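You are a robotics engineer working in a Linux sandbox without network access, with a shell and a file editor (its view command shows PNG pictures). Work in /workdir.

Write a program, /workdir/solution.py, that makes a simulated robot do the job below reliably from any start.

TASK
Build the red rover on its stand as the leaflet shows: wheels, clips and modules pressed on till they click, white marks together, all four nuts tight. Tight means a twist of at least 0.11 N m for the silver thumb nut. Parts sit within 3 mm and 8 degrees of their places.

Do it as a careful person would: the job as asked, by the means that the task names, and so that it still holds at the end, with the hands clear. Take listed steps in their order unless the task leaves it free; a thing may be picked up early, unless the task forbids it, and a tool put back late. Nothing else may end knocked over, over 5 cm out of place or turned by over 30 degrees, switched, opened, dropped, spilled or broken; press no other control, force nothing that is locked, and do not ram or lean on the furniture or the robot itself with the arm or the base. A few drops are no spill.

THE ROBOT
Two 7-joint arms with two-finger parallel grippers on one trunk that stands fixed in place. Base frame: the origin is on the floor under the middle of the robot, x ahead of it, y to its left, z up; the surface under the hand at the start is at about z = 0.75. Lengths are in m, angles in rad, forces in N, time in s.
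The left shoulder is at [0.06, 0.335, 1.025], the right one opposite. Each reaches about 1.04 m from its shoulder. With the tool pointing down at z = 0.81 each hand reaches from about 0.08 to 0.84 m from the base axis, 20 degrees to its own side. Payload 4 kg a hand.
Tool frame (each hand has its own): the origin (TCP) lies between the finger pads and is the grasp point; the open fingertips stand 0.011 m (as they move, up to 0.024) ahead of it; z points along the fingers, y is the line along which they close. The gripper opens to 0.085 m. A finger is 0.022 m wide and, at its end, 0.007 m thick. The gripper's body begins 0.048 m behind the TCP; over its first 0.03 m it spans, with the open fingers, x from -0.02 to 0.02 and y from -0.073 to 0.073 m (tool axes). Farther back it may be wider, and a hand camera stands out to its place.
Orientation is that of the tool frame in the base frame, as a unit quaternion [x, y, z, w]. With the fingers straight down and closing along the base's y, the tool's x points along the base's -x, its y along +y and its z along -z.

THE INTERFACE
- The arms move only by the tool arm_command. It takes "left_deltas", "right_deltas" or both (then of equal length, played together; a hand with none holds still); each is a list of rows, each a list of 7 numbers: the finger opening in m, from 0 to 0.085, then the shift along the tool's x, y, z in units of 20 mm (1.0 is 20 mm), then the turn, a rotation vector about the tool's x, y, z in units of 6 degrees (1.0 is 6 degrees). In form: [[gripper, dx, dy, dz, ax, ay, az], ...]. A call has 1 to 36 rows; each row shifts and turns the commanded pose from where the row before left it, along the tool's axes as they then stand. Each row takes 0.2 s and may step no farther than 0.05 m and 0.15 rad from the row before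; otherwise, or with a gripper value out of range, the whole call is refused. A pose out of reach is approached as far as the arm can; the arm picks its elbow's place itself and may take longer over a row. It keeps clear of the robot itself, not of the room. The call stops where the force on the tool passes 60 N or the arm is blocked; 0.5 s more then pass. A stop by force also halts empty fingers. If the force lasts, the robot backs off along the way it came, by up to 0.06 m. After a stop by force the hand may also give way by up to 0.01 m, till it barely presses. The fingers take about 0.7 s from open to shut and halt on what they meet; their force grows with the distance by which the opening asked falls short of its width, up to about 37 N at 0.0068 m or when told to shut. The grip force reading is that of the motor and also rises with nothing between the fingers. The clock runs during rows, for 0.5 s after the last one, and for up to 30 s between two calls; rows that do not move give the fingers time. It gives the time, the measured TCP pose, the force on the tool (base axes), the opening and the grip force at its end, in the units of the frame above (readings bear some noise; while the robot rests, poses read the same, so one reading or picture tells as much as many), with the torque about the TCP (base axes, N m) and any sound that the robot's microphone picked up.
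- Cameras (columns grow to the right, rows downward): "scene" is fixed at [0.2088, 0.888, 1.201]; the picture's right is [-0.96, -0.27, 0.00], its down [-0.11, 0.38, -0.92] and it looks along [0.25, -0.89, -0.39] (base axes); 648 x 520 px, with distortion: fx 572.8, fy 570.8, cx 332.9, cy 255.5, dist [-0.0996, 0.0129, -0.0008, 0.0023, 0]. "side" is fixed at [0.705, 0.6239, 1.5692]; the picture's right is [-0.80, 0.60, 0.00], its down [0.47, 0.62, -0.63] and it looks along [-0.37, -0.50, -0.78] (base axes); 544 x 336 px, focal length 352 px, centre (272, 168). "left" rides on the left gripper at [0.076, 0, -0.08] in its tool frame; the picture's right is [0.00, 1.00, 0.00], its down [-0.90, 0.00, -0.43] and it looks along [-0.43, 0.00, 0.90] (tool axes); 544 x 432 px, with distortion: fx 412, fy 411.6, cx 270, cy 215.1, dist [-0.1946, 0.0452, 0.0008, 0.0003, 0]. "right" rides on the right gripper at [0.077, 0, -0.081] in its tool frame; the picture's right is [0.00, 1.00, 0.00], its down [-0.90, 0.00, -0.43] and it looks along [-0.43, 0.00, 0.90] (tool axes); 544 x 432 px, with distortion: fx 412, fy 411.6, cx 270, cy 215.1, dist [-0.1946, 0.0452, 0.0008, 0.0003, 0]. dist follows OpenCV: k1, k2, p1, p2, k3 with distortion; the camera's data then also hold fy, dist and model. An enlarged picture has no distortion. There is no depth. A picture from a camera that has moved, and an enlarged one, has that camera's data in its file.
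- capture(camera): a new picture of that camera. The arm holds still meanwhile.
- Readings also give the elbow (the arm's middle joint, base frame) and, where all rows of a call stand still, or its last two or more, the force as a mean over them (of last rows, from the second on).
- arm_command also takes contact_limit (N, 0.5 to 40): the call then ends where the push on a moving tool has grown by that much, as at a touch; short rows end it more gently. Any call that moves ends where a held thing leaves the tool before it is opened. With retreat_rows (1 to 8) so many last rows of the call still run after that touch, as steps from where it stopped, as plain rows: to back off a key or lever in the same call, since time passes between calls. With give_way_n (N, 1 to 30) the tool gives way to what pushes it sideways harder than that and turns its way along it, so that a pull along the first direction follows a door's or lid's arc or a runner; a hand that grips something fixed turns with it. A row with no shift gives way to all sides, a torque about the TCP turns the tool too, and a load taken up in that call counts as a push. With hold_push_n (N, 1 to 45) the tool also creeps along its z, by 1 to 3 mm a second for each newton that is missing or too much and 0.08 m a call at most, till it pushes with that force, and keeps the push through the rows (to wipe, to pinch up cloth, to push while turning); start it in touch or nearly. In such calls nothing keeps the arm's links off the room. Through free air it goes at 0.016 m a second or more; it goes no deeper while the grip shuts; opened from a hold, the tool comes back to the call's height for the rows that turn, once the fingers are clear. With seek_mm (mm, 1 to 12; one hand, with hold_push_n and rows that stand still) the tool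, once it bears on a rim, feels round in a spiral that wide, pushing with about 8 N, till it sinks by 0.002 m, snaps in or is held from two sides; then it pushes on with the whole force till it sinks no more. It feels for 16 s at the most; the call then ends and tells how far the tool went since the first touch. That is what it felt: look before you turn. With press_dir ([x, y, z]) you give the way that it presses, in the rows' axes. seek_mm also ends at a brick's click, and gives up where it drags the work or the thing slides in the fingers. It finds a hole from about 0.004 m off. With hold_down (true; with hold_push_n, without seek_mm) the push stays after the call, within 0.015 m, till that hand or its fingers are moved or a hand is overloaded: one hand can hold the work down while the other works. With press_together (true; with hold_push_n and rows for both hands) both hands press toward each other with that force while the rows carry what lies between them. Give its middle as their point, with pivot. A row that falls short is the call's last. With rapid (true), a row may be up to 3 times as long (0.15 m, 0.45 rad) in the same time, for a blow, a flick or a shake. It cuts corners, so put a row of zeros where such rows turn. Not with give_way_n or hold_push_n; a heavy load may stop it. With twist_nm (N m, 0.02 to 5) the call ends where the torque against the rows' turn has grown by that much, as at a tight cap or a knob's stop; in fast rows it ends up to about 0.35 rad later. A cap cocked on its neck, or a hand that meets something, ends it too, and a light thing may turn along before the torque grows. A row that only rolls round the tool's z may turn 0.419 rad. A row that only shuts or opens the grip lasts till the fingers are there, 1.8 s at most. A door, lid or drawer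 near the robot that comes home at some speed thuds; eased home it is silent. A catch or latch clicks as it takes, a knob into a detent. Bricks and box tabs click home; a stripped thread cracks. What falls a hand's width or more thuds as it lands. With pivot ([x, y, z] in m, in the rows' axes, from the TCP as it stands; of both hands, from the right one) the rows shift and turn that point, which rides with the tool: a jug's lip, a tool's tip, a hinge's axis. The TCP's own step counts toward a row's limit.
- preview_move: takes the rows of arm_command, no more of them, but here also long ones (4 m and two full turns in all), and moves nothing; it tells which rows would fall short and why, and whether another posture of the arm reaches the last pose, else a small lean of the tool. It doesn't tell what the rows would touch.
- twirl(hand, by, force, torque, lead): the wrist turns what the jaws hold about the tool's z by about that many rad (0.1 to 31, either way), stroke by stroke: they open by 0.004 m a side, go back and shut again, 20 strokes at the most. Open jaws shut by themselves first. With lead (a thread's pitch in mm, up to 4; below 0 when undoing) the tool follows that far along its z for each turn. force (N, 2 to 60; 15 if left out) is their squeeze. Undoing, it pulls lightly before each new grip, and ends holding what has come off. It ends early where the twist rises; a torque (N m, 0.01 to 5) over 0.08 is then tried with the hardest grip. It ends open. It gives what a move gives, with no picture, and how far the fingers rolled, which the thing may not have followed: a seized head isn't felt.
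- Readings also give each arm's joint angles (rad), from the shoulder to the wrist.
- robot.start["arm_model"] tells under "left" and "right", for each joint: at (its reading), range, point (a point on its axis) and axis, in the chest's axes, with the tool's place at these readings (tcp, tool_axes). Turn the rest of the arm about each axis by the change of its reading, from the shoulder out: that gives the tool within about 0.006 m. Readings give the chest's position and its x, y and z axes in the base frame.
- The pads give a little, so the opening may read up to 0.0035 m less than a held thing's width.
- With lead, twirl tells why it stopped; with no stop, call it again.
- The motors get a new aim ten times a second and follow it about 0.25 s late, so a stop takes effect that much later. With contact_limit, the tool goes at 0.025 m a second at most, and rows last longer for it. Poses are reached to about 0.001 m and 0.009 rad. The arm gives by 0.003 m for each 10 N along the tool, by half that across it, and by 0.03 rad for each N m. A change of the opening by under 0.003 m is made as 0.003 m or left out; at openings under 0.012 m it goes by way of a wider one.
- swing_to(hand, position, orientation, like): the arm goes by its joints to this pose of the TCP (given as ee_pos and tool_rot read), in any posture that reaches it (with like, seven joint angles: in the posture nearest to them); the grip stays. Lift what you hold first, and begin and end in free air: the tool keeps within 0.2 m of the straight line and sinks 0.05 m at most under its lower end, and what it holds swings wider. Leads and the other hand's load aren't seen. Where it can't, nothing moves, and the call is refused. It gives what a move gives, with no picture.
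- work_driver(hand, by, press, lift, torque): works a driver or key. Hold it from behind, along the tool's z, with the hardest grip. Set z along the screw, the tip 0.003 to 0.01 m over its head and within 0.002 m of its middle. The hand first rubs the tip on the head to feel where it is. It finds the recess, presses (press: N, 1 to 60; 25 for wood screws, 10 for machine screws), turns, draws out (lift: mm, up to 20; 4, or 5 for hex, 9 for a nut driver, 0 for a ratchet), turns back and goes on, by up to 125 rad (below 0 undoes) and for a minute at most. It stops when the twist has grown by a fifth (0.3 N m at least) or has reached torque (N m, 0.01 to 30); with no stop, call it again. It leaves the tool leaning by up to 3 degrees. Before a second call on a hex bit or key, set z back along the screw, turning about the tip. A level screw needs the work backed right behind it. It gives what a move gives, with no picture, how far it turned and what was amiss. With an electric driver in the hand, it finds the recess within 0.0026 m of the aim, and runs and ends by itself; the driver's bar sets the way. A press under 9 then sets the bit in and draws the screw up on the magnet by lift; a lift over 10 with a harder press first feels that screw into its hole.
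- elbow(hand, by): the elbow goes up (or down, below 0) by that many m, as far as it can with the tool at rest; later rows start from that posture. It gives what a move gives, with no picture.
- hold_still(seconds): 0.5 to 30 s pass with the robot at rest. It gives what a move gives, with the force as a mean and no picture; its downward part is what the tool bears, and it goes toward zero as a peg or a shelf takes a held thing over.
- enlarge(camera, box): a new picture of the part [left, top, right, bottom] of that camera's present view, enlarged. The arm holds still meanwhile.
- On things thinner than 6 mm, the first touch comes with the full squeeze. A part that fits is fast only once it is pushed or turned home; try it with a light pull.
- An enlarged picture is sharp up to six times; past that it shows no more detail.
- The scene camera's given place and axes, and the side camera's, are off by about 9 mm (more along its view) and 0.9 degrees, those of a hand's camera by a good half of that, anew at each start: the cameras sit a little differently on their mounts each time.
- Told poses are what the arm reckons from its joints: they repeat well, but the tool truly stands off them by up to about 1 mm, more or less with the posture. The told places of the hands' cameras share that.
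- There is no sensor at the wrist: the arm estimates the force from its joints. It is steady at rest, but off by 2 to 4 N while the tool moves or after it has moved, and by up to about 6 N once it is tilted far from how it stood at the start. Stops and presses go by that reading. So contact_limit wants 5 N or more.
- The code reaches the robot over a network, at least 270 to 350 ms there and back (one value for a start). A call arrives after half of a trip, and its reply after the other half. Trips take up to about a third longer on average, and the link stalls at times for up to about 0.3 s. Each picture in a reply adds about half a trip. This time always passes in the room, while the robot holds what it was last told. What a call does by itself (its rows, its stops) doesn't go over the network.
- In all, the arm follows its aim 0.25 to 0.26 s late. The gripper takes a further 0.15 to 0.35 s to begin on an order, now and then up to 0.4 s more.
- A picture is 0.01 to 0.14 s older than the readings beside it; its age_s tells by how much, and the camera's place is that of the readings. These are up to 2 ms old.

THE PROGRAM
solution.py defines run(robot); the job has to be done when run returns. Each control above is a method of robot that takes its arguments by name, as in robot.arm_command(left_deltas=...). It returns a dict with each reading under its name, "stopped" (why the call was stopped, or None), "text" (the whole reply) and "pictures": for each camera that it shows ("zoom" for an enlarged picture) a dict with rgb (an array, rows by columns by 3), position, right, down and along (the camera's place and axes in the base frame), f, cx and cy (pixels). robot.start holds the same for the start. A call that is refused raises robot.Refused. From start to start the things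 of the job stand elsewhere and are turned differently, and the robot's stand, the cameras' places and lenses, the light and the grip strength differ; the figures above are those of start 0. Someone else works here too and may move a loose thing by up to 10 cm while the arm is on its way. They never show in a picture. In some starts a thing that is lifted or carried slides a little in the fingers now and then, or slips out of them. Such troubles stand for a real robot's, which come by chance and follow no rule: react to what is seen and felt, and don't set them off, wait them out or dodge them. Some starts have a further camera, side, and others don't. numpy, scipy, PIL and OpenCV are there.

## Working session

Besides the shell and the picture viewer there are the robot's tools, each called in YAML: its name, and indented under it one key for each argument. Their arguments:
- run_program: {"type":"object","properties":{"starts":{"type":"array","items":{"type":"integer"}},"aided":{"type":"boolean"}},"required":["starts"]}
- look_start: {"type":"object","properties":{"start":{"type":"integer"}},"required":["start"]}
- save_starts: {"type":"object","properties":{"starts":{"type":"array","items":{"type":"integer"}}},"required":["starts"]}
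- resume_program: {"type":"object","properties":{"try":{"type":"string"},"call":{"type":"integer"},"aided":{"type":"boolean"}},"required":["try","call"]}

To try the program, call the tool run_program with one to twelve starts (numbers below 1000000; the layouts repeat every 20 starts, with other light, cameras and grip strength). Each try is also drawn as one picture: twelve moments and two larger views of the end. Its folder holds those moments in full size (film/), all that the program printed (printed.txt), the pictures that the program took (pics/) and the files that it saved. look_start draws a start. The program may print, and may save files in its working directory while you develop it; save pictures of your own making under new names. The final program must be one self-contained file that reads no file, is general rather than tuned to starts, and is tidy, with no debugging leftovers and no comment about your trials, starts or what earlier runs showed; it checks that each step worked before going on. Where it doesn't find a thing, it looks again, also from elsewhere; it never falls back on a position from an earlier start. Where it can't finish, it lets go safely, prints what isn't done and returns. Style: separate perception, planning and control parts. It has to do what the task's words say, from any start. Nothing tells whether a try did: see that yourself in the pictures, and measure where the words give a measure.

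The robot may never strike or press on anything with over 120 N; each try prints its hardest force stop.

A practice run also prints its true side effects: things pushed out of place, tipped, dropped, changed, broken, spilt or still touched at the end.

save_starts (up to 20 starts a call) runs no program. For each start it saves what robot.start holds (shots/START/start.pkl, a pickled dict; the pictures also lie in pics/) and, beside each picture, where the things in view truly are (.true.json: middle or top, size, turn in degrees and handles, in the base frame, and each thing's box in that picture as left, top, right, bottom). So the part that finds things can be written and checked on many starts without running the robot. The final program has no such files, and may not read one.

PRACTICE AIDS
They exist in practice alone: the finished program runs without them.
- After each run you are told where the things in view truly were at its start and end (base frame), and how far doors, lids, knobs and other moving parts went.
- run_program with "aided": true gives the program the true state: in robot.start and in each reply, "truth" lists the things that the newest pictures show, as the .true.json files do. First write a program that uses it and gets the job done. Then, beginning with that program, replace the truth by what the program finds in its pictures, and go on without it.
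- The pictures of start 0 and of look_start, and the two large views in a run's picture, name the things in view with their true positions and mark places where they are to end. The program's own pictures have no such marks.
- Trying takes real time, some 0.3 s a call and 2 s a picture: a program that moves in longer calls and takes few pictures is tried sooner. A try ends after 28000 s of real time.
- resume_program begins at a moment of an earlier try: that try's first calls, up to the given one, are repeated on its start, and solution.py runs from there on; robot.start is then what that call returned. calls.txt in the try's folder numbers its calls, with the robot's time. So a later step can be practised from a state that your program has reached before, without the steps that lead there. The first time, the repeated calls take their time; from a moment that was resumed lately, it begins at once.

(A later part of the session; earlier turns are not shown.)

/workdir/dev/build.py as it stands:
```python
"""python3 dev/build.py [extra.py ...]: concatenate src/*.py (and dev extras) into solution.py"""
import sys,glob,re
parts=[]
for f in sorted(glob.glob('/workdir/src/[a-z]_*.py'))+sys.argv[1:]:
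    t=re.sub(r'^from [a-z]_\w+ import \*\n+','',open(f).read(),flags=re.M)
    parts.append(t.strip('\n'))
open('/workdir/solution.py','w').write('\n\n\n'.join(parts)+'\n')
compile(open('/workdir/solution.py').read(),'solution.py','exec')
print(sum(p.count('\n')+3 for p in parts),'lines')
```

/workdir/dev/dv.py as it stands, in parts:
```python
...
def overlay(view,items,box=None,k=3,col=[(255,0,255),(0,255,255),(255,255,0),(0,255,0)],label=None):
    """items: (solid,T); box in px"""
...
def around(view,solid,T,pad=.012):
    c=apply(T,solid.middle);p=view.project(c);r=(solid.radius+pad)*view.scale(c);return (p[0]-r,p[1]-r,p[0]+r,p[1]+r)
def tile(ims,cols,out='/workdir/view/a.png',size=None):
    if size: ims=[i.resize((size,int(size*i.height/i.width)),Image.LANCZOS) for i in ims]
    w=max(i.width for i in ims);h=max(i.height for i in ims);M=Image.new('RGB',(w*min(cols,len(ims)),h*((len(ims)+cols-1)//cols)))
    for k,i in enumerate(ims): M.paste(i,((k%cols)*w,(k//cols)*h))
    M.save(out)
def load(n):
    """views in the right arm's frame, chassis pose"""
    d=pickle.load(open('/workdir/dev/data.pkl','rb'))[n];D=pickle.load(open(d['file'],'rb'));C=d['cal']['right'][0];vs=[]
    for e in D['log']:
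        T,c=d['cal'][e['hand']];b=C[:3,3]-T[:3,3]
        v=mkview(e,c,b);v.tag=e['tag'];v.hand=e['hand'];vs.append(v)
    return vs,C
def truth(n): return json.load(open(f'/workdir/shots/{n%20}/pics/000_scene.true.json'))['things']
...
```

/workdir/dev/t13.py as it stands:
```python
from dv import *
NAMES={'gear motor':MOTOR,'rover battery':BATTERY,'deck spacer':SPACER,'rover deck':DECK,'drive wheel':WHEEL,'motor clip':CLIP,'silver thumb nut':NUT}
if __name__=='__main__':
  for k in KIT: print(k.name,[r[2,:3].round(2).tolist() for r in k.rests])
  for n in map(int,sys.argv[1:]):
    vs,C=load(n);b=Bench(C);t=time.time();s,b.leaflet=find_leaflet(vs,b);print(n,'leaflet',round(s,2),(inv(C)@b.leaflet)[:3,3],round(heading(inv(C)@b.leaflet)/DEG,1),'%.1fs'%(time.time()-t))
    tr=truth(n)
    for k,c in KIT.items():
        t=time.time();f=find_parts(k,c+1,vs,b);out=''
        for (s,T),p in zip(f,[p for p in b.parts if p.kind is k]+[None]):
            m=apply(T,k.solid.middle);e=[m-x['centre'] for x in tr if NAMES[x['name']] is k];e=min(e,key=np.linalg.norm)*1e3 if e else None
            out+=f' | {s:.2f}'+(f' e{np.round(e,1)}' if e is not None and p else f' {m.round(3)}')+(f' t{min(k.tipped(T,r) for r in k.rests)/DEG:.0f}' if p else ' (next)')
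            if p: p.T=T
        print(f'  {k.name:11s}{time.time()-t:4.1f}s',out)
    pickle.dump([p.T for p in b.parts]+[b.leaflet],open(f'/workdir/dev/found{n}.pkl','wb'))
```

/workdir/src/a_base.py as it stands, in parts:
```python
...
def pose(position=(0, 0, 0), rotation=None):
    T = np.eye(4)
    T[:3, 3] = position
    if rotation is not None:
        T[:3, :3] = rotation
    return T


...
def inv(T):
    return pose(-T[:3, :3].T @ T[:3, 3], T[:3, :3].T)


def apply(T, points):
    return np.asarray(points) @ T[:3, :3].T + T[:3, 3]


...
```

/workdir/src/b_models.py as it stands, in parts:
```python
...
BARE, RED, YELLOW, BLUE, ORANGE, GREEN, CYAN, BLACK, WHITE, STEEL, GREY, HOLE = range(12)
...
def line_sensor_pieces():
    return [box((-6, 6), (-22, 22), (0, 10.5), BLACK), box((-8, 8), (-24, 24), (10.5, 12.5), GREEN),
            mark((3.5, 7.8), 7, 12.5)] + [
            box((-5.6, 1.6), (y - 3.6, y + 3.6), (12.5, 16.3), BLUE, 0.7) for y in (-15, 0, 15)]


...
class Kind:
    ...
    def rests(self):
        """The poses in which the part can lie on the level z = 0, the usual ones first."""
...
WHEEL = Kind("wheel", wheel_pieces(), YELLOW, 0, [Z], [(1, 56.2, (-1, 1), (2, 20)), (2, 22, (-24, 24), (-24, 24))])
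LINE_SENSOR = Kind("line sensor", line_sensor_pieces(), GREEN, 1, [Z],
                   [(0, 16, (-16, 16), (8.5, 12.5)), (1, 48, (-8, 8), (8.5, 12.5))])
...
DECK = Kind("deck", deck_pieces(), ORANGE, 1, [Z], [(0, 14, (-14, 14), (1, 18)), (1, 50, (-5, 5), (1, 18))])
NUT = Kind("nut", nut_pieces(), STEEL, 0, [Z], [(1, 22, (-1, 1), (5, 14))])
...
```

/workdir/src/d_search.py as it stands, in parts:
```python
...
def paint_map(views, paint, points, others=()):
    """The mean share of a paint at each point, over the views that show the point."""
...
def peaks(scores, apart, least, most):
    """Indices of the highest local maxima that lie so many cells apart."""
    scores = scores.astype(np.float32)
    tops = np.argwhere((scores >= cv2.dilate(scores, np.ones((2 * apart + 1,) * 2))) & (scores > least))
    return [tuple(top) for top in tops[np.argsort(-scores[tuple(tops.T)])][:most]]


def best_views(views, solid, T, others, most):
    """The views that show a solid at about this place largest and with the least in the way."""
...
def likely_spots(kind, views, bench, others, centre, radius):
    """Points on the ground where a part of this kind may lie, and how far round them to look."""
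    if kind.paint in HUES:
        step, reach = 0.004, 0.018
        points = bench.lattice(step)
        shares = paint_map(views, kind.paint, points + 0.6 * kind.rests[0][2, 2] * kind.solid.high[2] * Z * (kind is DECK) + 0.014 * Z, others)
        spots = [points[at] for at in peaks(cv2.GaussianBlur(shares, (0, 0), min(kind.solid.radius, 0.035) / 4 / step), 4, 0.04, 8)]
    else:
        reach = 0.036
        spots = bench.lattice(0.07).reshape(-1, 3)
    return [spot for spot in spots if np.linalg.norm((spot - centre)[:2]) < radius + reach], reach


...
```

View /workdir/view/leaflet.png

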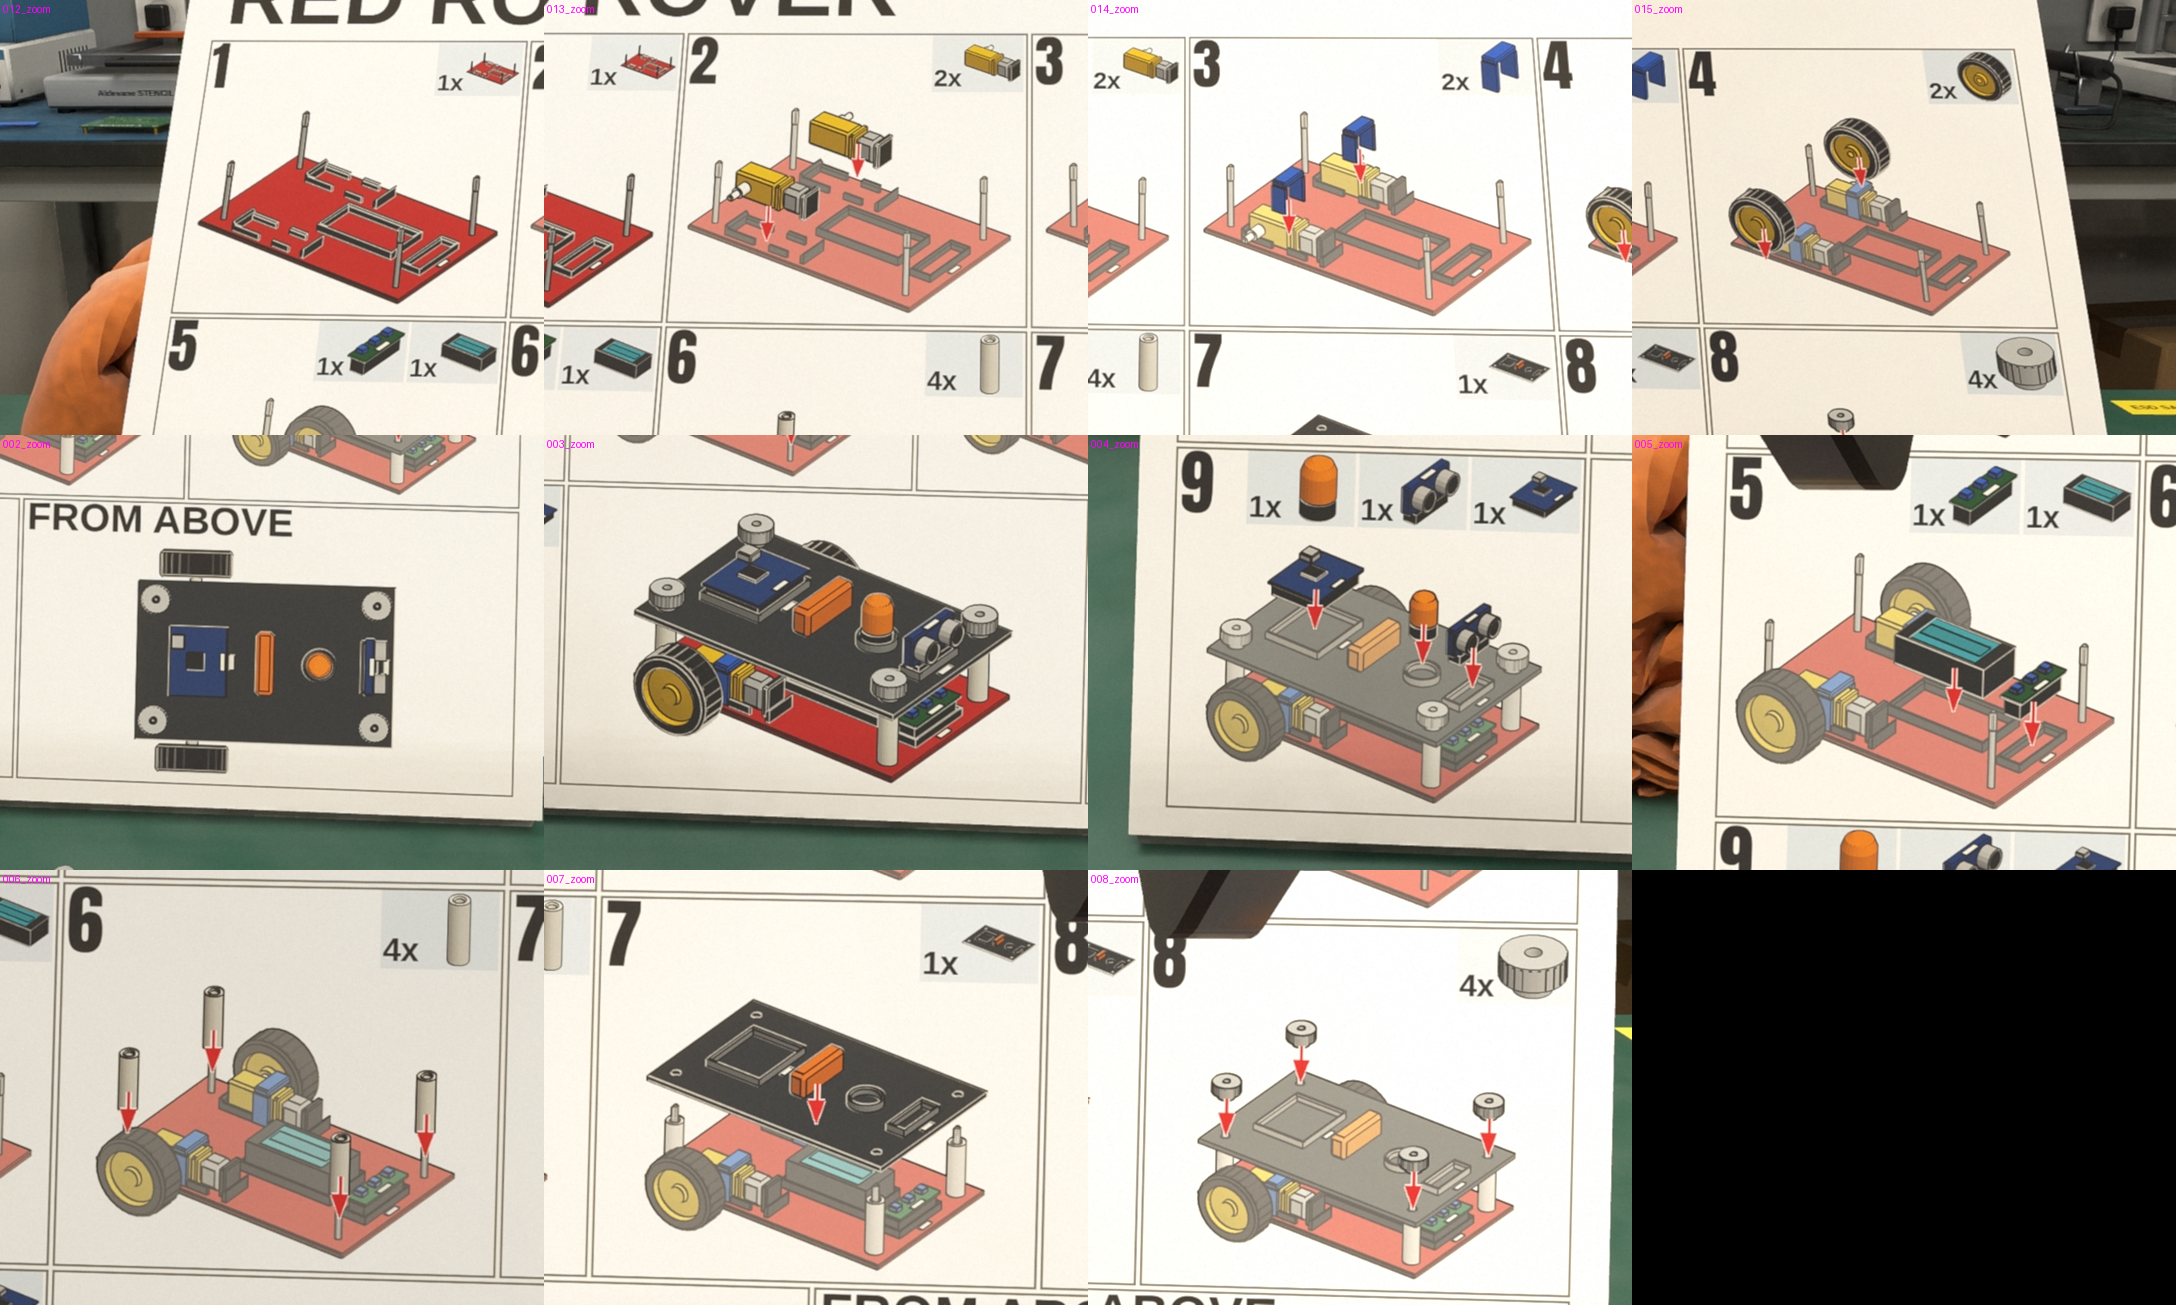

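```bash
cd /workdir; ls start0/pics shots/0 shots/0/pics; python3 -c "
import json
d=json.load(open('shots/0/pics/000_scene.true.json'))
print(d.keys())
for t in d['things']: print(t)
"; cat runs/010_start3/printed.txt | head -30
```

```text
shots/0:
pics
start.pkl

shots/0/pics:
000_left.json
000_left.png
000_left.true.json
000_right.json
000_right.png
000_right.true.json
000_scene.json
000_scene.png
000_scene.true.json
000_side.json
000_side.png
000_side.true.json

start0/pics:
000_left.json
000_left.png
000_right.json
000_right.png
000_scene.json
000_scene.png
000_side.json
000_side.png
dict_keys(['time_s', 'things'])
{'name': 'gear motor', 'centre': [0.303, 0.011, 0.77], 'size': [0.065, 0.022, 0.039], 'yaw': 82.0, 'tilt': 0, 'foot_top_z': [0.75, 0.789], 'box': [400, 277, 424, 311]}
{'name': 'gear motor', 'centre': [0.539, 0.11, 0.775], 'size': [0.065, 0.022, 0.039], 'yaw': -70.0, 'tilt': 0, 'foot_top_z': [0.755, 0.794], 'box': [254, 290, 269, 317]}
{'name': 'rover battery', 'centre': [0.465, 0.185, 0.766], 'size': [0.068, 0.034, 0.022], 'yaw': 180.0, 'tilt': 0, 'foot_top_z': [0.755, 0.777], 'box': [264, 316, 314, 345]}
{'name': 'deck spacer', 'centre': [0.505, 0.408, 0.771], 'size': [0.013, 0.013, 0.042], 'yaw': -57.0, 'tilt': 0, 'foot_top_z': [0.75, 0.792], 'box': [190, 395, 204, 430]}
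{'name': 'deck spacer', 'centre': [0.396, 0.436, 0.771], 'size': [0.013, 0.013, 0.042], 'yaw': -84.0, 'tilt': 0, 'foot_top_z': [0.75, 0.792], 'box': [268, 428, 282, 465]}
{'name': 'deck spacer', 'centre': [0.469, 0.256, 0.776], 'size': [0.013, 0.013, 0.042], 'yaw': 40.0, 'tilt': 0, 'foot_top_z': [0.755, 0.797], 'box': [265, 333, 276, 364]}
{'name': 'deck spacer', 'centre': [0.478, 0.294, 0.776], 'size': [0.013, 0.013, 0.042], 'yaw': 83.0, 'tilt': 0, 'foot_top_z': [0.755, 0.797], 'box': [248, 346, 260, 378]}
{'name': 'rover deck', 'centre': [0.557, -0.402, 0.777], 'size': [0.2, 0.126, 0.024], 'yaw': 80.0, 'tilt': 6, 'foot_top_z': [0.756, 0.797], 'box': [291, 196, 371, 224]}
{'name': 'drive wheel', 'centre': [0.384, -0.17, 0.766], 'size': [0.056, 0.056, 0.022], 'yaw': -70.0, 'tilt': 0, 'foot_top_z': [0.755, 0.777], 'box': [371, 241, 399, 260]}
{'name': 'drive wheel', 'centre': [0.441, 0.11, 0.766], 'size': [0.056, 0.056, 0.022], 'yaw': 32.0, 'tilt': 0, 'foot_top_z': [0.755, 0.777], 'box': [301, 297, 336, 324]}
{'name': 'motor clip', 'centre': [0.317, -0.204, 0.766], 'size': [0.012, 0.026, 0.028], 'yaw': -105.0, 'tilt': 12, 'foot_top_z': [0.75, 0.783], 'box': [412, 239, 429, 257]}
{'name': 'motor clip', 'centre': [0.316, -0.07, 0.766], 'size': [0.012, 0.026, 0.028], 'yaw': -104.0, 'tilt': 12, 'foot_top_z': [0.75, 0.783], 'box': [402, 264, 421, 281]}
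{'name': 'silver thumb nut', 'centre': [0.635, 0.33, 0.757], 'size': [0.022, 0.022, 0.014], 'yaw': -138.0, 'tilt': 0, 'foot_top_z': [0.75, 0.764], 'box': [131, 361, 148, 377]}
{'name': 'silver thumb nut', 'centre': [0.496, 0.359, 0.762], 'size': [0.022, 0.022, 0.014], 'yaw': -88.0, 'tilt': 0, 'foot_top_z': [0.755, 0.769], 'box': [213, 387, 231, 404]}
{'name': 'silver thumb nut', 'centre': [0.661, 0.243, 0.757], 'size': [0.022, 0.022, 0.014], 'yaw': 122.0, 'tilt': 0, 'foot_top_z': [0.75, 0.764], 'box': [148, 329, 164, 343]}
{'name': 'silver thumb nut', 'centre': [0.359, 0.296, 0.762], 'size': [0.022, 0.022, 0.014], 'yaw': -14.0, 'tilt': 0, 'foot_top_z': [0.755, 0.769], 'box': [330, 376, 348, 393]}
right [ 0.4589 -0.0293  0.7801] 179.91 [-0.0011 -0.0017 -0.0068] [0.72, 0.68, 0.74, 0.66]
left [ 0.4594 -0.0313  0.7809] -179.71 [0.0022 0.0032 0.0043] [0.6, 0.67, 0.7, 0.67]
```

```bash
cd /workdir; export OMP_NUM_THREADS=1
python3 - <<'E'
import re
p='src/b_models.py';t=open(p).read()
t=t.replace('line_sensor_pieces(), GREEN, 1, [Z],','line_sensor_pieces(), BLUE, 1, [Z],')
open(p,'w').write(t)
p='src/d_search.py';t=open(p).read()
t=t.replace("""        shares = paint_map(views, kind.paint, points + 0.6 * kind.rests[0][2, 2] * kind.solid.high[2] * Z * (kind is DECK) + 0.014 * Z, others)
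        spots = [points[at] for at in peaks(cv2.GaussianBlur(shares, (0, 0), min(kind.solid.radius, 0.035) / 4 / step), 4, 0.04, 8)]
""","""        shares = paint_map(views, kind.paint, points + (0.026 if kind is DECK else 0.014) * Z, others)
        shares = cv2.GaussianBlur(shares, (0, 0), min(kind.solid.radius, 0.035) / 4 / step)
        spots = [points[at] for at in peaks(shares, 4, 0.04, 10)]
""")
open(p,'w').write(t)
E
python3 dev/build.py dev/x1.py; cd dev; (python3 t13.py 0 1 2 3 4 > /tmp/d1.txt &  python3 t13.py 5 6 7 8 9 10 > /tmp/d2.txt; wait); grep -v '\[\[' /tmp/d1.txt /tmp/d2.txt -h | cut -c1-230
```

```text
1267 lines
0 leaflet 0.84 [-0.183  0.012 -0.03 ] -2.5 0.3s
  deck        5.6s  | 0.48 e[ 0.2 -1.1  0.5] t6 | 0.06 [ 0.372 -0.646  0.77 ] (next)
  wheel       1.8s  | 0.75 e[-0.3 -0.9 -0.4] t0 | 0.69 e[ 0.  -0.3 -0.3] t0 | 0.20 [0.357 0.579 0.761] (next)
  battery     0.9s  | 0.45 e[ 0.3 -0.8 -0. ] t0 | 0.14 [0.37  0.197 0.766] (next)
  motor       3.3s  | 0.53 e[-0.  -0.2 -0.7] t0 | 0.50 e[ 1.  -1.3 -0.5] t0 | 0.20 [0.263 0.372 0.769] (next)
  controller  2.0s  | 0.55 [ 0.489 -0.244  0.764] t0 | 0.19 [ 0.308 -0.221  0.762] (next)
  line sensor 2.0s  | 0.44 [0.374 0.204 0.763] t0 | 0.18 [ 0.319 -0.222  0.759] (next)
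  sonar       2.9s  | 0.51 [ 0.403 -0.265  0.763] t0 | 0.24 [ 0.315 -0.198  0.766] (next)
  beacon      1.9s  | 0.66 [ 0.497 -0.169  0.765] t0 | 0.13 [ 0.353 -0.633  0.767] (next)
  clip        2.1s  | 0.68 e[-0.2 -0.1  0.7] t12 | 0.62 e[-0.4 -0.2 -0. ] t13 | 0.28 [ 0.317 -0.203  0.762] (next)
  spacer      3.3s  | 0.68 e[-0.  -0.5 -0.2] t0 | 0.64 e[ 0.3 -0.9 -0.2] t0 | 0.62 e[-0.1 -1.4 -0.2] t0 | 0.61 e[-0.4 -1.  -0.2] t0 | 0.27 [0.498 0.359 0.776] (next)
  nut         3.9s  | 0.49 e[-1.  -0.5 -0.2] t0 | 0.49 e[ 0.2 -1.6 -0.2] t0 | 0.42 e[ 0.2 -1.3 -0.2] t0 | 0.41 e[-0.6 -0.6 -0.2] t0 | 0.28 [ 0.422 -0.091  0.76 ] (next)
1 leaflet 0.82 [-0.19   0.018 -0.03 ] 4.0 0.9s
  deck        7.4s  | 0.42 e[-0.4 -0.2  1.6] t8 | 0.09 [ 0.384 -0.642  0.769] (next)
  wheel       1.4s  | 0.75 e[-0.3 -0.   0.3] t0 | 0.73 e[-0.1  0.4  0.8] t0 | 0.19 [0.305 0.578 0.762] (next)
  battery     1.0s  | 0.61 e[-0.1  0.2  0.7] t0 | 0.16 [0.36  0.22  0.767] (next)
  motor       3.4s  | 0.57 e[ 0.7 -0.2  0.3] t0 | 0.53 e[-0.1 -0.4  0.2] t0 | 0.14 [0.265 0.431 0.77 ] (next)
  controller  2.4s  | 0.49 [ 0.47  -0.196  0.765] t0 | 0.24 [0.346 0.233 0.764] (next)
  line sensor 1.7s  | 0.56 [0.352 0.222 0.764] t0 | 0.18 [ 0.353 -0.261  0.762] (next)
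  sonar       3.1s  | 0.47 [ 0.35  -0.262  0.77 ] t5 | 0.21 [ 0.383 -0.263  0.765] (next)
  beacon      1.5s  | 0.63 [ 0.545 -0.262  0.772] t0 | 0.14 [ 0.369 -0.631  0.761] (next)
  clip        1.7s  | 0.70 e[0.2 0.1 0.7] t0 | 0.68 e[0.2 0.  0.6] t0 | 0.65 [0.566 0.2   0.762] (next)
  spacer      3.2s  | 0.66 e[-0.1 -0.   0.6] t0 | 0.62 e[-0.1  0.   0.6] t0 | 0.58 e[0.4 0.2 0.6] t0 | 0.58 e[0.1 0.  0.6] t0 | 0.28 [ 0.677 -0.251  0.771] (next)
  nut         3.4s  | 0.53 e[ 0.1 -0.1  0.6] t0 | 0.52 e[ 0.3 -0.1  0.6] t0 | 0.52 e[0.  0.1 0.6] t0 | 0.52 e[ 0.5 -0.4  0.6] t0 | 0.29 [ 0.492 -0.402  0.761] (next)
2 leaflet 0.84 [-0.179  0.054 -0.03 ] -4.7 0.3s
  deck        6.0s  | 0.43 e[-0.4 -0.4  0.9] t1 | 0.11 [ 0.379 -0.685  0.767] (next)
  wheel       1.4s  | 0.75 e[-0.4 -0.2  0.1] t0 | 0.73 e[-0.3  0.4  0. ] t0 | 0.16 [0.528 0.077 0.766] (next)
  battery     1.2s  | 0.56 e[ 0.2  0.1 -0.1] t0 | 0.08 [0.434 0.127 0.766] (next)
  motor       3.6s  | 0.66 e[ 0.5  0.3 -0.4] t0 | 0.56 e[ 0.8 -0.2 -0.1] t0 | 0.13 [ 0.396 -0.315  0.775] (next)
  controller  2.3s  | 0.55 [ 0.465 -0.28   0.764] t0 | 0.21 [ 0.335 -0.314  0.762] (next)
  line sensor 2.3s  | 0.49 [0.436 0.135 0.764] t0 | 0.17 [ 0.354 -0.313  0.763] (next)
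  sonar       3.0s  | 0.57 [ 0.348 -0.312  0.769] t0 | 0.16 [0.574 0.001 0.77 ] (next)
  beacon      1.3s  | 0.71 [ 0.413 -0.318  0.765] t0 | 0.18 [ 0.339 -0.677  0.76 ] (next)
  clip        2.5s  | 0.70 e[ 0.1 -0.2 -0.2] t0 | 0.69 e[0.4 0.2 0. ] t0 | 0.69 [0.579 0.005 0.761] (next)
  spacer      2.6s  | 0.64 e[-0.7  0.5  0. ] t0 | 0.61 e[-0.4  0.   0.1] t0 | 0.59 e[ 0.3 -0.1  0. ] t0 | 0.56 e[ 0.3 -0.2  0. ] t0 | 0.31 [0.669 0.069 0.768] (next)
  nut         3.2s  | 0.52 e[-0.4  0.2  0.1] t0 | 0.50 e[-0.2  0.1  0.1] t0 | 0.50 e[-0.1  0.1  0. ] t0 | 0.47 e[-0.2 -0.2  0.1] t0 | 0.44 [ 0.721 -0.661  0.757] (next)
3 leaflet 0.82 [-0.16   0.042 -0.03 ] 1.1 0.3s
  deck        5.9s  | 0.46 e[0.8 0.4 0.1] t7 | 0.07 [ 0.337 -0.671  0.77 ] (next)
  wheel       1.1s  | 0.75 e[-0.   0.6 -0.1] t0 | 0.71 e[0.2 1.3 0.1] t0 | 0.12 [0.273 0.43  0.761] (next)
  battery     1.3s  | 0.54 e[1.2 0.7 0.3] t0 | 0.14 [0.306 0.037 0.763] (next)
  motor       3.2s  | 0.56 e[0.9 1.2 0.7] t0 | 0.55 e[ 0.9  1.5 -0.3] t0 | 0.13 [ 0.746 -0.632  0.77 ] (next)
  controller  2.1s  | 0.54 [ 0.465 -0.229  0.764] t0 | 0.17 [0.301 0.044 0.754] (next)
  line sensor 1.8s  | 0.51 [0.375 0.206 0.764] t0 | 0.19 [ 0.387 -0.256  0.763] (next)
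  sonar       2.2s  | 0.53 [ 0.38  -0.249  0.764] t0 | 0.24 [0.314 0.063 0.765] (next)
  beacon      1.7s  | 0.72 [ 0.521 -0.117  0.765] t0 | 0.21 [ 0.359 -0.627  0.76 ] (next)
  clip        2.0s  | 0.70 e[0.3 0.8 0.3] t0 | 0.66 e[-0.2  1.3  0.2] t12 | 0.49 [0.317 0.06  0.764] (next)
  spacer      2.3s  | 0.63 e[0.2 1.  0.2] t0 | 0.61 e[1.  0.9 0.2] t0 | 0.60 e[-0.1  1.3  0.3] t0 | 0.59 e[0.5 0.6 0.2] t0 | 0.27 [0.625 0.131 0.773] (next)
  nut         2.9s  | 0.53 e[0.4 0.9 0.3] t0 | 0.52 e[1.3 0.9 0.3] t0 | 0.51 e[1.  0.9 0.3] t0 | 0.49 e[1.  0.8 0.3] t0 | 0.27 [ 0.423 -0.091  0.761] (next)
4 leaflet 0.74 [-0.182 -0.04  -0.03 ] 2.9 0.3s
  deck        4.8s  | 0.39 e[ 0.1 -0.7  1. ] t6 | 0.17 [ 0.207 -0.294  0.769] (next)
  wheel       1.3s  | 0.73 e[ 0.9 -0.  -0.2] t0 | 0.63 e[ 0.4 -0.6 -0.2] t0 | 0.13 [ 0.302 -0.585  0.761] (next)
  battery     1.4s  | 0.66 e[ 1.  -0.3 -0.2] t0 | 0.16 [0.258 0.138 0.765] (next)
  motor       2.7s  | 0.57 e[ 0.8  0.1 -0.4] t0 | 0.56 e[ 1.1 -0.4 -0.6] t0 | 0.12 [ 0.298 -0.579  0.769] (next)
  controller  2.2s  | 0.51 [ 0.415 -0.18   0.764] t0 | 0.17 [0.251 0.123 0.756] (next)
  line sensor 2.6s  | 0.53 [0.253 0.134 0.758] t0 | 0.25 [0.261 0.132 0.758] (next)
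  sonar       2.5s  | 0.46 [ 0.35  -0.209  0.763] t0 | 0.15 [0.417 0.187 0.769] (next)
  beacon      1.6s  | 0.70 [ 0.517 -0.227  0.765] t0 | 0.22 [ 0.204 -0.448  0.76 ] (next)
  clip        2.4s  | 0.68 e[ 0.5 -0.2 -0.4] t0 | 0.62 e[ 0.4 -0.4 -0.3] t0 | 0.54 [ 0.273 -0.024  0.765] (next)
  spacer      2.5s  | 0.70 e[ 0.3  0.5 -0.2] t0 | 0.66 e[ 1.   0.7 -0.2] t0 | 0.64 e[ 0.5 -0.2 -0.2] t0 | 0.56 e[ 0.3  0.4 -0.2] t0 | 0.51 [ 0.748 -0.137  0.771] (next)
  nut         2.8s  | 0.56 e[ 2.   0.4 -0.1] t0 | 0.53 e[ 0.9 -0.1 -0.2] t0 | 0.53 e[ 1.3  0.3 -0.1] t0 | 0.48 e[ 1.  -0.3 -0.2] t0 | 0.48 [ 0.716 -0.586  0.757] (next)
5 leaflet 0.83 [-0.194  0.075 -0.03 ] 2.2 0.3s
  deck        5.1s  | 0.45 e[-0.5 -0.4  1. ] t7 | 0.15 [ 0.369 -0.419  0.769] (next)
  wheel       1.2s  | 0.74 e[-0.5 -0.2 -0.3] t0 | 0.72 e[-0.5 -0.4  0.1] t0 | 0.20 [ 0.816 -0.745  0.761] (next)
  battery     2.0s  | 0.54 e[-0.4 -0.6 -0.1] t0 | 0.13 [ 0.714 -0.426  0.757] (next)
  motor       3.1s  | 0.61 e[ 0.2 -0.1 -0.5] t0 | 0.59 e[-0.3 -0.  -0.7] t0 | 0.13 [0.814 0.495 0.769] (next)
  controller  2.3s  | 0.60 [ 0.565 -0.331  0.764] t0 | 0.17 [ 0.401 -0.013  0.759] (next)
  line sensor 2.2s  | 0.49 [ 0.404 -0.018  0.758] t0 | 0.16 [ 0.585 -0.333  0.763] (next)
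  sonar       2.7s  | 0.46 [ 0.514 -0.375  0.763] t0 | 0.36 [ 0.506 -0.372  0.763] (next)
  beacon      2.1s  | 0.68 [ 0.669 -0.372  0.765] t0 | 0.19 [ 0.428 -0.728  0.76 ] (next)
  clip        2.7s  | 0.69 e[-0.6 -0.6 -0.2] t0 | 0.66 e[-0.3  0.1 -0.2] t0 | 0.42 [ 0.576 -0.377  0.761] (next)
  spacer      6.7s  | 0.61 e[ 0.4 -0.9 -0.1] t0 | 0.58 e[-0.3 -0.9 -0.1] t0 | 0.54 e[ 0.5 -1.  -0.4] t2 | 0.48 e[ 0.4 -0.9 -0.1] t0 | 0.29 [ 0.906 -0.406  0.771] (next)
  nut         3.9s  | 0.53 e[ 0.1 -0.9 -0.1] t0 | 0.50 e[ 0.5 -1.  -0.1] t0 | 0.49 e[ 0.5 -0.9 -0.1] t0 | 0.46 e[-1.1 -0.6 -0.1] t0 | 0.24 [ 0.522 -0.192  0.761] (next)
6 leaflet 0.75 [-0.177  0.002 -0.03 ] -2.1 0.3s
  deck        6.5s  | 0.44 e[ 0.1 -0.7  0.5] t7 | 0.11 [ 0.286 -0.707  0.77 ] (next)
  wheel       1.5s  | 0.76 e[ 0.7 -1.1 -0.2] t0 | 0.70 e[ 0.9 -0.1 -0.2] t0 | 0.17 [0.438 0.138 0.766] (next)
  battery     1.9s  | 0.54 e[ 0.  -0.9 -1.6] t2 | 0.15 [ 0.253 -0.12   0.761] (next)
  motor       3.2s  | 0.57 e[ 0.5 -0.7 -0.5] t0 | 0.53 e[ 1.2 -1.  -0.4] t0 | 0.17 [ 0.51  -0.17   0.775] (next)
  controller  2.5s  | 0.57 [ 0.441 -0.193  0.764] t0 | 0.18 [ 0.252 -0.105  0.757] (next)
  line sensor 2.9s  | 0.56 [0.435 0.104 0.764] t0 | 0.22 [ 0.263 -0.082  0.753] (next)
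  sonar       3.4s  | 0.53 [ 0.329 -0.317  0.763] t1 | 0.42 [ 0.337 -0.319  0.763] (next)
  beacon      1.4s  | 0.63 [ 0.518 -0.18   0.765] t0 | 0.20 [ 0.269 -0.675  0.76 ] (next)
  clip        3.0s  | 0.69 e[ 1.7 -0.4  0. ] t0 | 0.65 e[ 0.8 -0.8 -0.2] t0 | 0.44 [0.499 0.011 0.761] (next)
  spacer      2.7s  | 0.66 e[ 1.3 -0.5 -0. ] t0 | 0.66 e[ 1.2 -0.  -0.1] t0 | 0.63 e[ 0.8 -0.7 -0. ] t0 | 0.58 e[ 1.8 -1.   0. ] t0 | 0.25 [ 0.688 -0.29   0.771] (next)
  nut         3.6s  | 0.55 e[0.8 0.1 0. ] t0 | 0.54 e[  80.1 -900.7    0.1] t0 | 0.53 e[ 1.7  0.1 -0.3] t4 | 0.51 e[ 1.2 -0.8  0. ] t0 | 0.49 [0.654 0.224 0.757] (next)
7 leaflet 0.78 [-0.192  0.125 -0.03 ] 2.4 0.3s
  deck        6.8s  | 0.44 e[0.1 0.1 0.6] t8 | 0.12 [ 0.487 -0.381  0.775] (next)
  wheel       1.1s  | 0.74 e[ 0.1  0.3 -0.3] t0 | 0.74 e[ 0.1 -0.2  0.1] t0 | 0.13 [ 0.488 -0.277  0.766] (next)
  battery     1.1s  | 0.65 e[0.6 0.1 0.6] t0 | 0.21 [0.304 0.115 0.768] (next)
  motor       3.4s  | 0.60 e[ 0.7  0.3 -0.6] t0 | 0.55 e[-0.   0.3 -0.5] t0 | 0.09 [0.591 0.516 0.77 ] (next)
  controller  2.3s  | 0.50 [ 0.436 -0.333  0.764] t0 | 0.24 [ 0.292 -0.368  0.761] (next)
  line sensor 1.9s  | 0.57 [0.291 0.109 0.764] t0 | 0.18 [ 0.304 -0.359  0.767] (next)
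  sonar       2.6s  | 0.51 [ 0.299 -0.362  0.769] t1 | 0.34 [ 0.308 -0.362  0.768] (next)
  beacon      1.8s  | 0.74 [ 0.495 -0.362  0.772] t0 | 0.05 [ 0.229 -0.742  0.76 ] (next)
  clip        1.2s  | 0.72 e[ 0.3 -0.1 -0. ] t0 | 0.64 e[ 0.6 -0.4 -0.2] t0 | 0.42 [ 0.34  -0.337  0.761] (next)
  spacer      2.6s  | 0.76 e[1.1 0.4 0. ] t0 | 0.72 e[ 0.7  0.2 -0. ] t0 | 0.65 e[ 0.5  0.  -0. ] t0 | 0.63 e[ 0.7 -0.3  0. ] t0 | 0.42 [ 0.748 -0.044  0.771] (next)
  nut         3.3s  | 0.59 e[0.3 0.2 0.1] t0 | 0.56 e[0.6 0.  0. ] t0 | 0.52 e[1.  0.1 0. ] t0 | 0.51 e[1.1 0.3 0. ] t0 | 0.39 [ 0.622 -0.455  0.757] (next)
8 leaflet 0.83 [-0.182  0.11  -0.03 ] 1.9 0.2s
  deck        4.9s  | 0.43 e[-0.7 -0.2  1.6] t8 | 0.11 [ 0.355 -0.793  0.77 ] (next)
  wheel       1.3s  | 0.74 e[0.  0.2 0.4] t0 | 0.72 e[-0.3 -0.3  0.1] t0 | 0.17 [ 0.384 -0.785  0.761] (next)
  battery     1.8s  | 0.69 e[0.4 0.1 0.1] t0 | 0.26 [0.35  0.194 0.754] (next)
  motor       2.9s  | 0.61 e[ 0.8  0.  -0.2] t0 | 0.60 e[ 0.9  0.2 -0.1] t0 | 0.12 [ 0.384 -0.771  0.77 ] (next)
  controller  2.0s  | 0.48 [ 0.515 -0.38   0.764] t0 | 0.24 [0.396 0.075 0.763] (next)
  line sensor 1.8s  | 0.54 [0.425 0.055 0.764] t0 | 0.18 [0.409 0.056 0.763] (next)
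  sonar       2.7s  | 0.59 [ 0.54  -0.292  0.764] t0 | 0.45 [ 0.539 -0.284  0.764] (next)
  beacon      1.6s  | 0.65 [ 0.46  -0.4    0.765] t0 | 0.19 [ 0.363 -0.773  0.76 ] (next)
  clip        1.6s  | 0.76 e[ 1.3 -0.4  0.3] t0 | 0.71 e[ 1.  -0.1  0.2] t0 | 0.48 [0.392 0.072 0.769] (next)
  spacer      2.6s  | 0.72 e[0.6 0.3 0.3] t0 | 0.70 e[ 1.  -0.3  0.3] t0 | 0.65 e[ 0.8 -0.2  0.3] t0 | 0.64 e[ 1.3 -0.3  0.3] t0 | 0.28 [ 0.606 -0.309  0.776] (next)
  nut         2.8s  | 0.54 e[ 0.4 -0.1  0.3] t0 | 0.51 e[ 1.  -0.1  0.4] t0 | 0.42 e[ 3.1 -0.1 -1.6] t0 | 0.30 e[  84.9 -903.     0.3] t0 | 0.30 [ 0.544 -0.507  0.762] (next)
9 leaflet 0.82 [-0.18   0.061 -0.03 ] -1.9 0.2s
  deck        4.9s  | 0.41 e[-1.4  0.5  1.5] t8 | 0.12 [ 0.253 -0.763  0.77 ] (next)
  wheel       1.3s  | 0.75 e[-0.6  0.1 -0.4] t0 | 0.71 e[-0.9 -0.2  0.2] t0 | 0.19 [ 0.524 -0.252  0.764] (next)
  battery     1.3s  | 0.61 e[-0.4 -0.1 -0.2] t0 | 0.14 [ 0.565 -0.054  0.764] (next)
  motor       3.4s  | 0.60 e[ 0.2 -0.9 -0.8] t0 | 0.60 e[-0.8  0.1 -0.8] t0 | 0.14 [ 0.463 -0.343  0.774] (next)
  controller  2.2s  | 0.49 [ 0.414 -0.33   0.764] t0 | 0.19 [ 0.25  -0.255  0.754] (next)
  line sensor 2.0s  | 0.53 [0.3   0.088 0.764] t0 | 0.14 [ 0.557 -0.031  0.753] (next)
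  sonar       2.6s  | 0.57 [ 0.412 -0.244  0.763] t0 | 0.47 [ 0.42  -0.242  0.763] (next)
  beacon      1.7s  | 0.59 [ 0.466 -0.346  0.765] t0 | 0.11 [ 0.193 -0.771  0.767] (next)
  clip        2.3s  | 0.69 e[-1.  -0.8 -0.2] t12 | 0.67 e[-0.   0.1  0.2] t12 | 0.46 [ 0.554 -0.038  0.764] (next)
  spacer      2.4s  | 0.72 e[-0.2 -0.3 -0.2] t0 | 0.71 e[-0.4 -0.3 -0.3] t0 | 0.67 e[-0.1  0.2 -0.2] t0 | 0.64 e[-0.7 -0.1 -0.2] t0 | 0.32 [0.261 0.278 0.771] (next)
  nut         2.7s  | 0.55 e[-0.6 -0.2 -0.2] t0 | 0.54 e[-0.5 -0.1 -0.2] t0 | 0.51 e[-0.3  0.4 -0.2] t0 | 0.49 e[-1.5 -0.1 -0.2] t0 | 0.46 [ 0.655 -0.73   0.757] (next)
10 leaflet 0.75 [-0.17  -0.079 -0.03 ] -0.5 0.2s
  deck        5.1s  | 0.42 e[-0.3 -0.   0.5] t1 | 0.08 [ 0.321 -0.582  0.77 ] (next)
  wheel       1.7s  | 0.78 e[ 0.1 -0.1 -0.5] t0 | 0.66 e[ 0.2  0.7 -0.3] t0 | 0.16 [0.522 0.147 0.764] (next)
  battery     1.0s  | 0.54 e[0.8 0.3 0.1] t0 | 0.13 [0.32  0.236 0.766] (next)
  motor       3.6s  | 0.56 e[ 0.5  0.6 -0.3] t0 | 0.56 e[ 0.   0.9 -0.6] t0 | 0.13 [0.214 0.488 0.769] (next)
  controller  1.8s  | 0.56 [ 0.415 -0.2    0.764] t0 | 0.16 [0.311 0.238 0.764] (next)
  line sensor 1.8s  | 0.48 [0.325 0.235 0.763] t0 | 0.15 [0.28  0.025 0.763] (next)
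  sonar       2.3s  | 0.55 [0.278 0.019 0.769] t0 | 0.29 [0.287 0.02  0.769] (next)
  beacon      1.2s  | 0.67 [ 0.454 -0.134  0.765] t0 | 0.15 [ 0.294 -0.581  0.76 ] (next)
  clip        1.6s  | 0.69 e[ 0.1  0.  -0.3] t0 | 0.68 e[ 0.6  0.4 -0.2] t0 | 0.68 [ 0.35  -0.241  0.761] (next)
  spacer      2.3s  | 0.71 e[ 0.1 -0.1 -0.2] t0 | 0.61 e[ 0.5 -0.  -0.2] t0 | 0.51 e[ 1.   0.1 -0.1] t0 | 0.51 e[ 0.5 -0.6 -0.1] t0 | 0.29 [0.329 0.448 0.771] (next)
  nut         2.8s  | 0.51 e[ 1.3  0.1 -0.1] t0 | 0.49 e[ 0.8  0.5 -0.1] t0 | 0.48 e[ 0.4  0.5 -0.1] t0 | 0.47 e[ 0.9  0.1 -0.1] t0 | 0.30 [ 0.355 -0.299  0.763] (next)
```

```bash
cd /workdir/dev; export OMP_NUM_THREADS=1; cat > t14.py <<'E'
from dv import *
ims=[]
for n,p in [(2,(.721,-.661,.757)),(6,(.70,-.66,.757)),(4,(.748,-.137,.771)),(7,(.622,-.455,.757)),(7,(.748,-.044,.771)),(1,(.566,.2,.762)),(3,(.317,.06,.764)),(8,(.539,-.284,.764)),(5,(.576,-.377,.761))]+[(8,tuple(x['centre'])) for x in truth(8) if 'nut' in x['name']]:
    vs,C=load(n);T=pose(p)@inv(pose(NUT.solid.middle))
    for v in best_views(vs,NUT.solid,T,[],2):
        ims.append(overlay(v,[],around(v,NUT.solid,T,.02),3,label=f'{n} {np.round(p,2)}'))
tile(ims,9,size=200)
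E
python3 t14.py; python3 - <<'E'
import json,numpy as np
# spread of loose parts in the chassis frame
import sys;sys.path[:0]=['/workdir/dev']
from dv import *
for n in range(11):
    vs,C=load(n)
    P=np.array([apply(inv(C),x['centre']) for x in truth(n)])
    print(n,P[:,0].min().round(3),P[:,0].max().round(3),P[:,1].min().round(3),P[:,1].max().round(3))
P=np.array([x['centre'] for n in range(20) for x in truth(n)]);print(P.min(0),P.max(0))
E
```

```text
0 -0.201 0.157 -0.467 0.371
1 -0.181 0.112 -0.453 0.383
2 -0.239 0.133 -0.482 0.348
3 -0.249 0.142 -0.453 0.402
4 -0.195 0.137 -0.462 0.427
5 -0.217 0.147 -0.435 0.418
6 -0.241 0.159 -0.477 0.392
7 -0.128 0.129 -0.468 0.397
8 -0.153 0.149 -0.437 0.374
9 -0.248 0.152 -0.42 0.389
10 -0.206 0.152 -0.457 0.365
[ 0.252 -0.6    0.756] [0.776 0.482 0.779]
```

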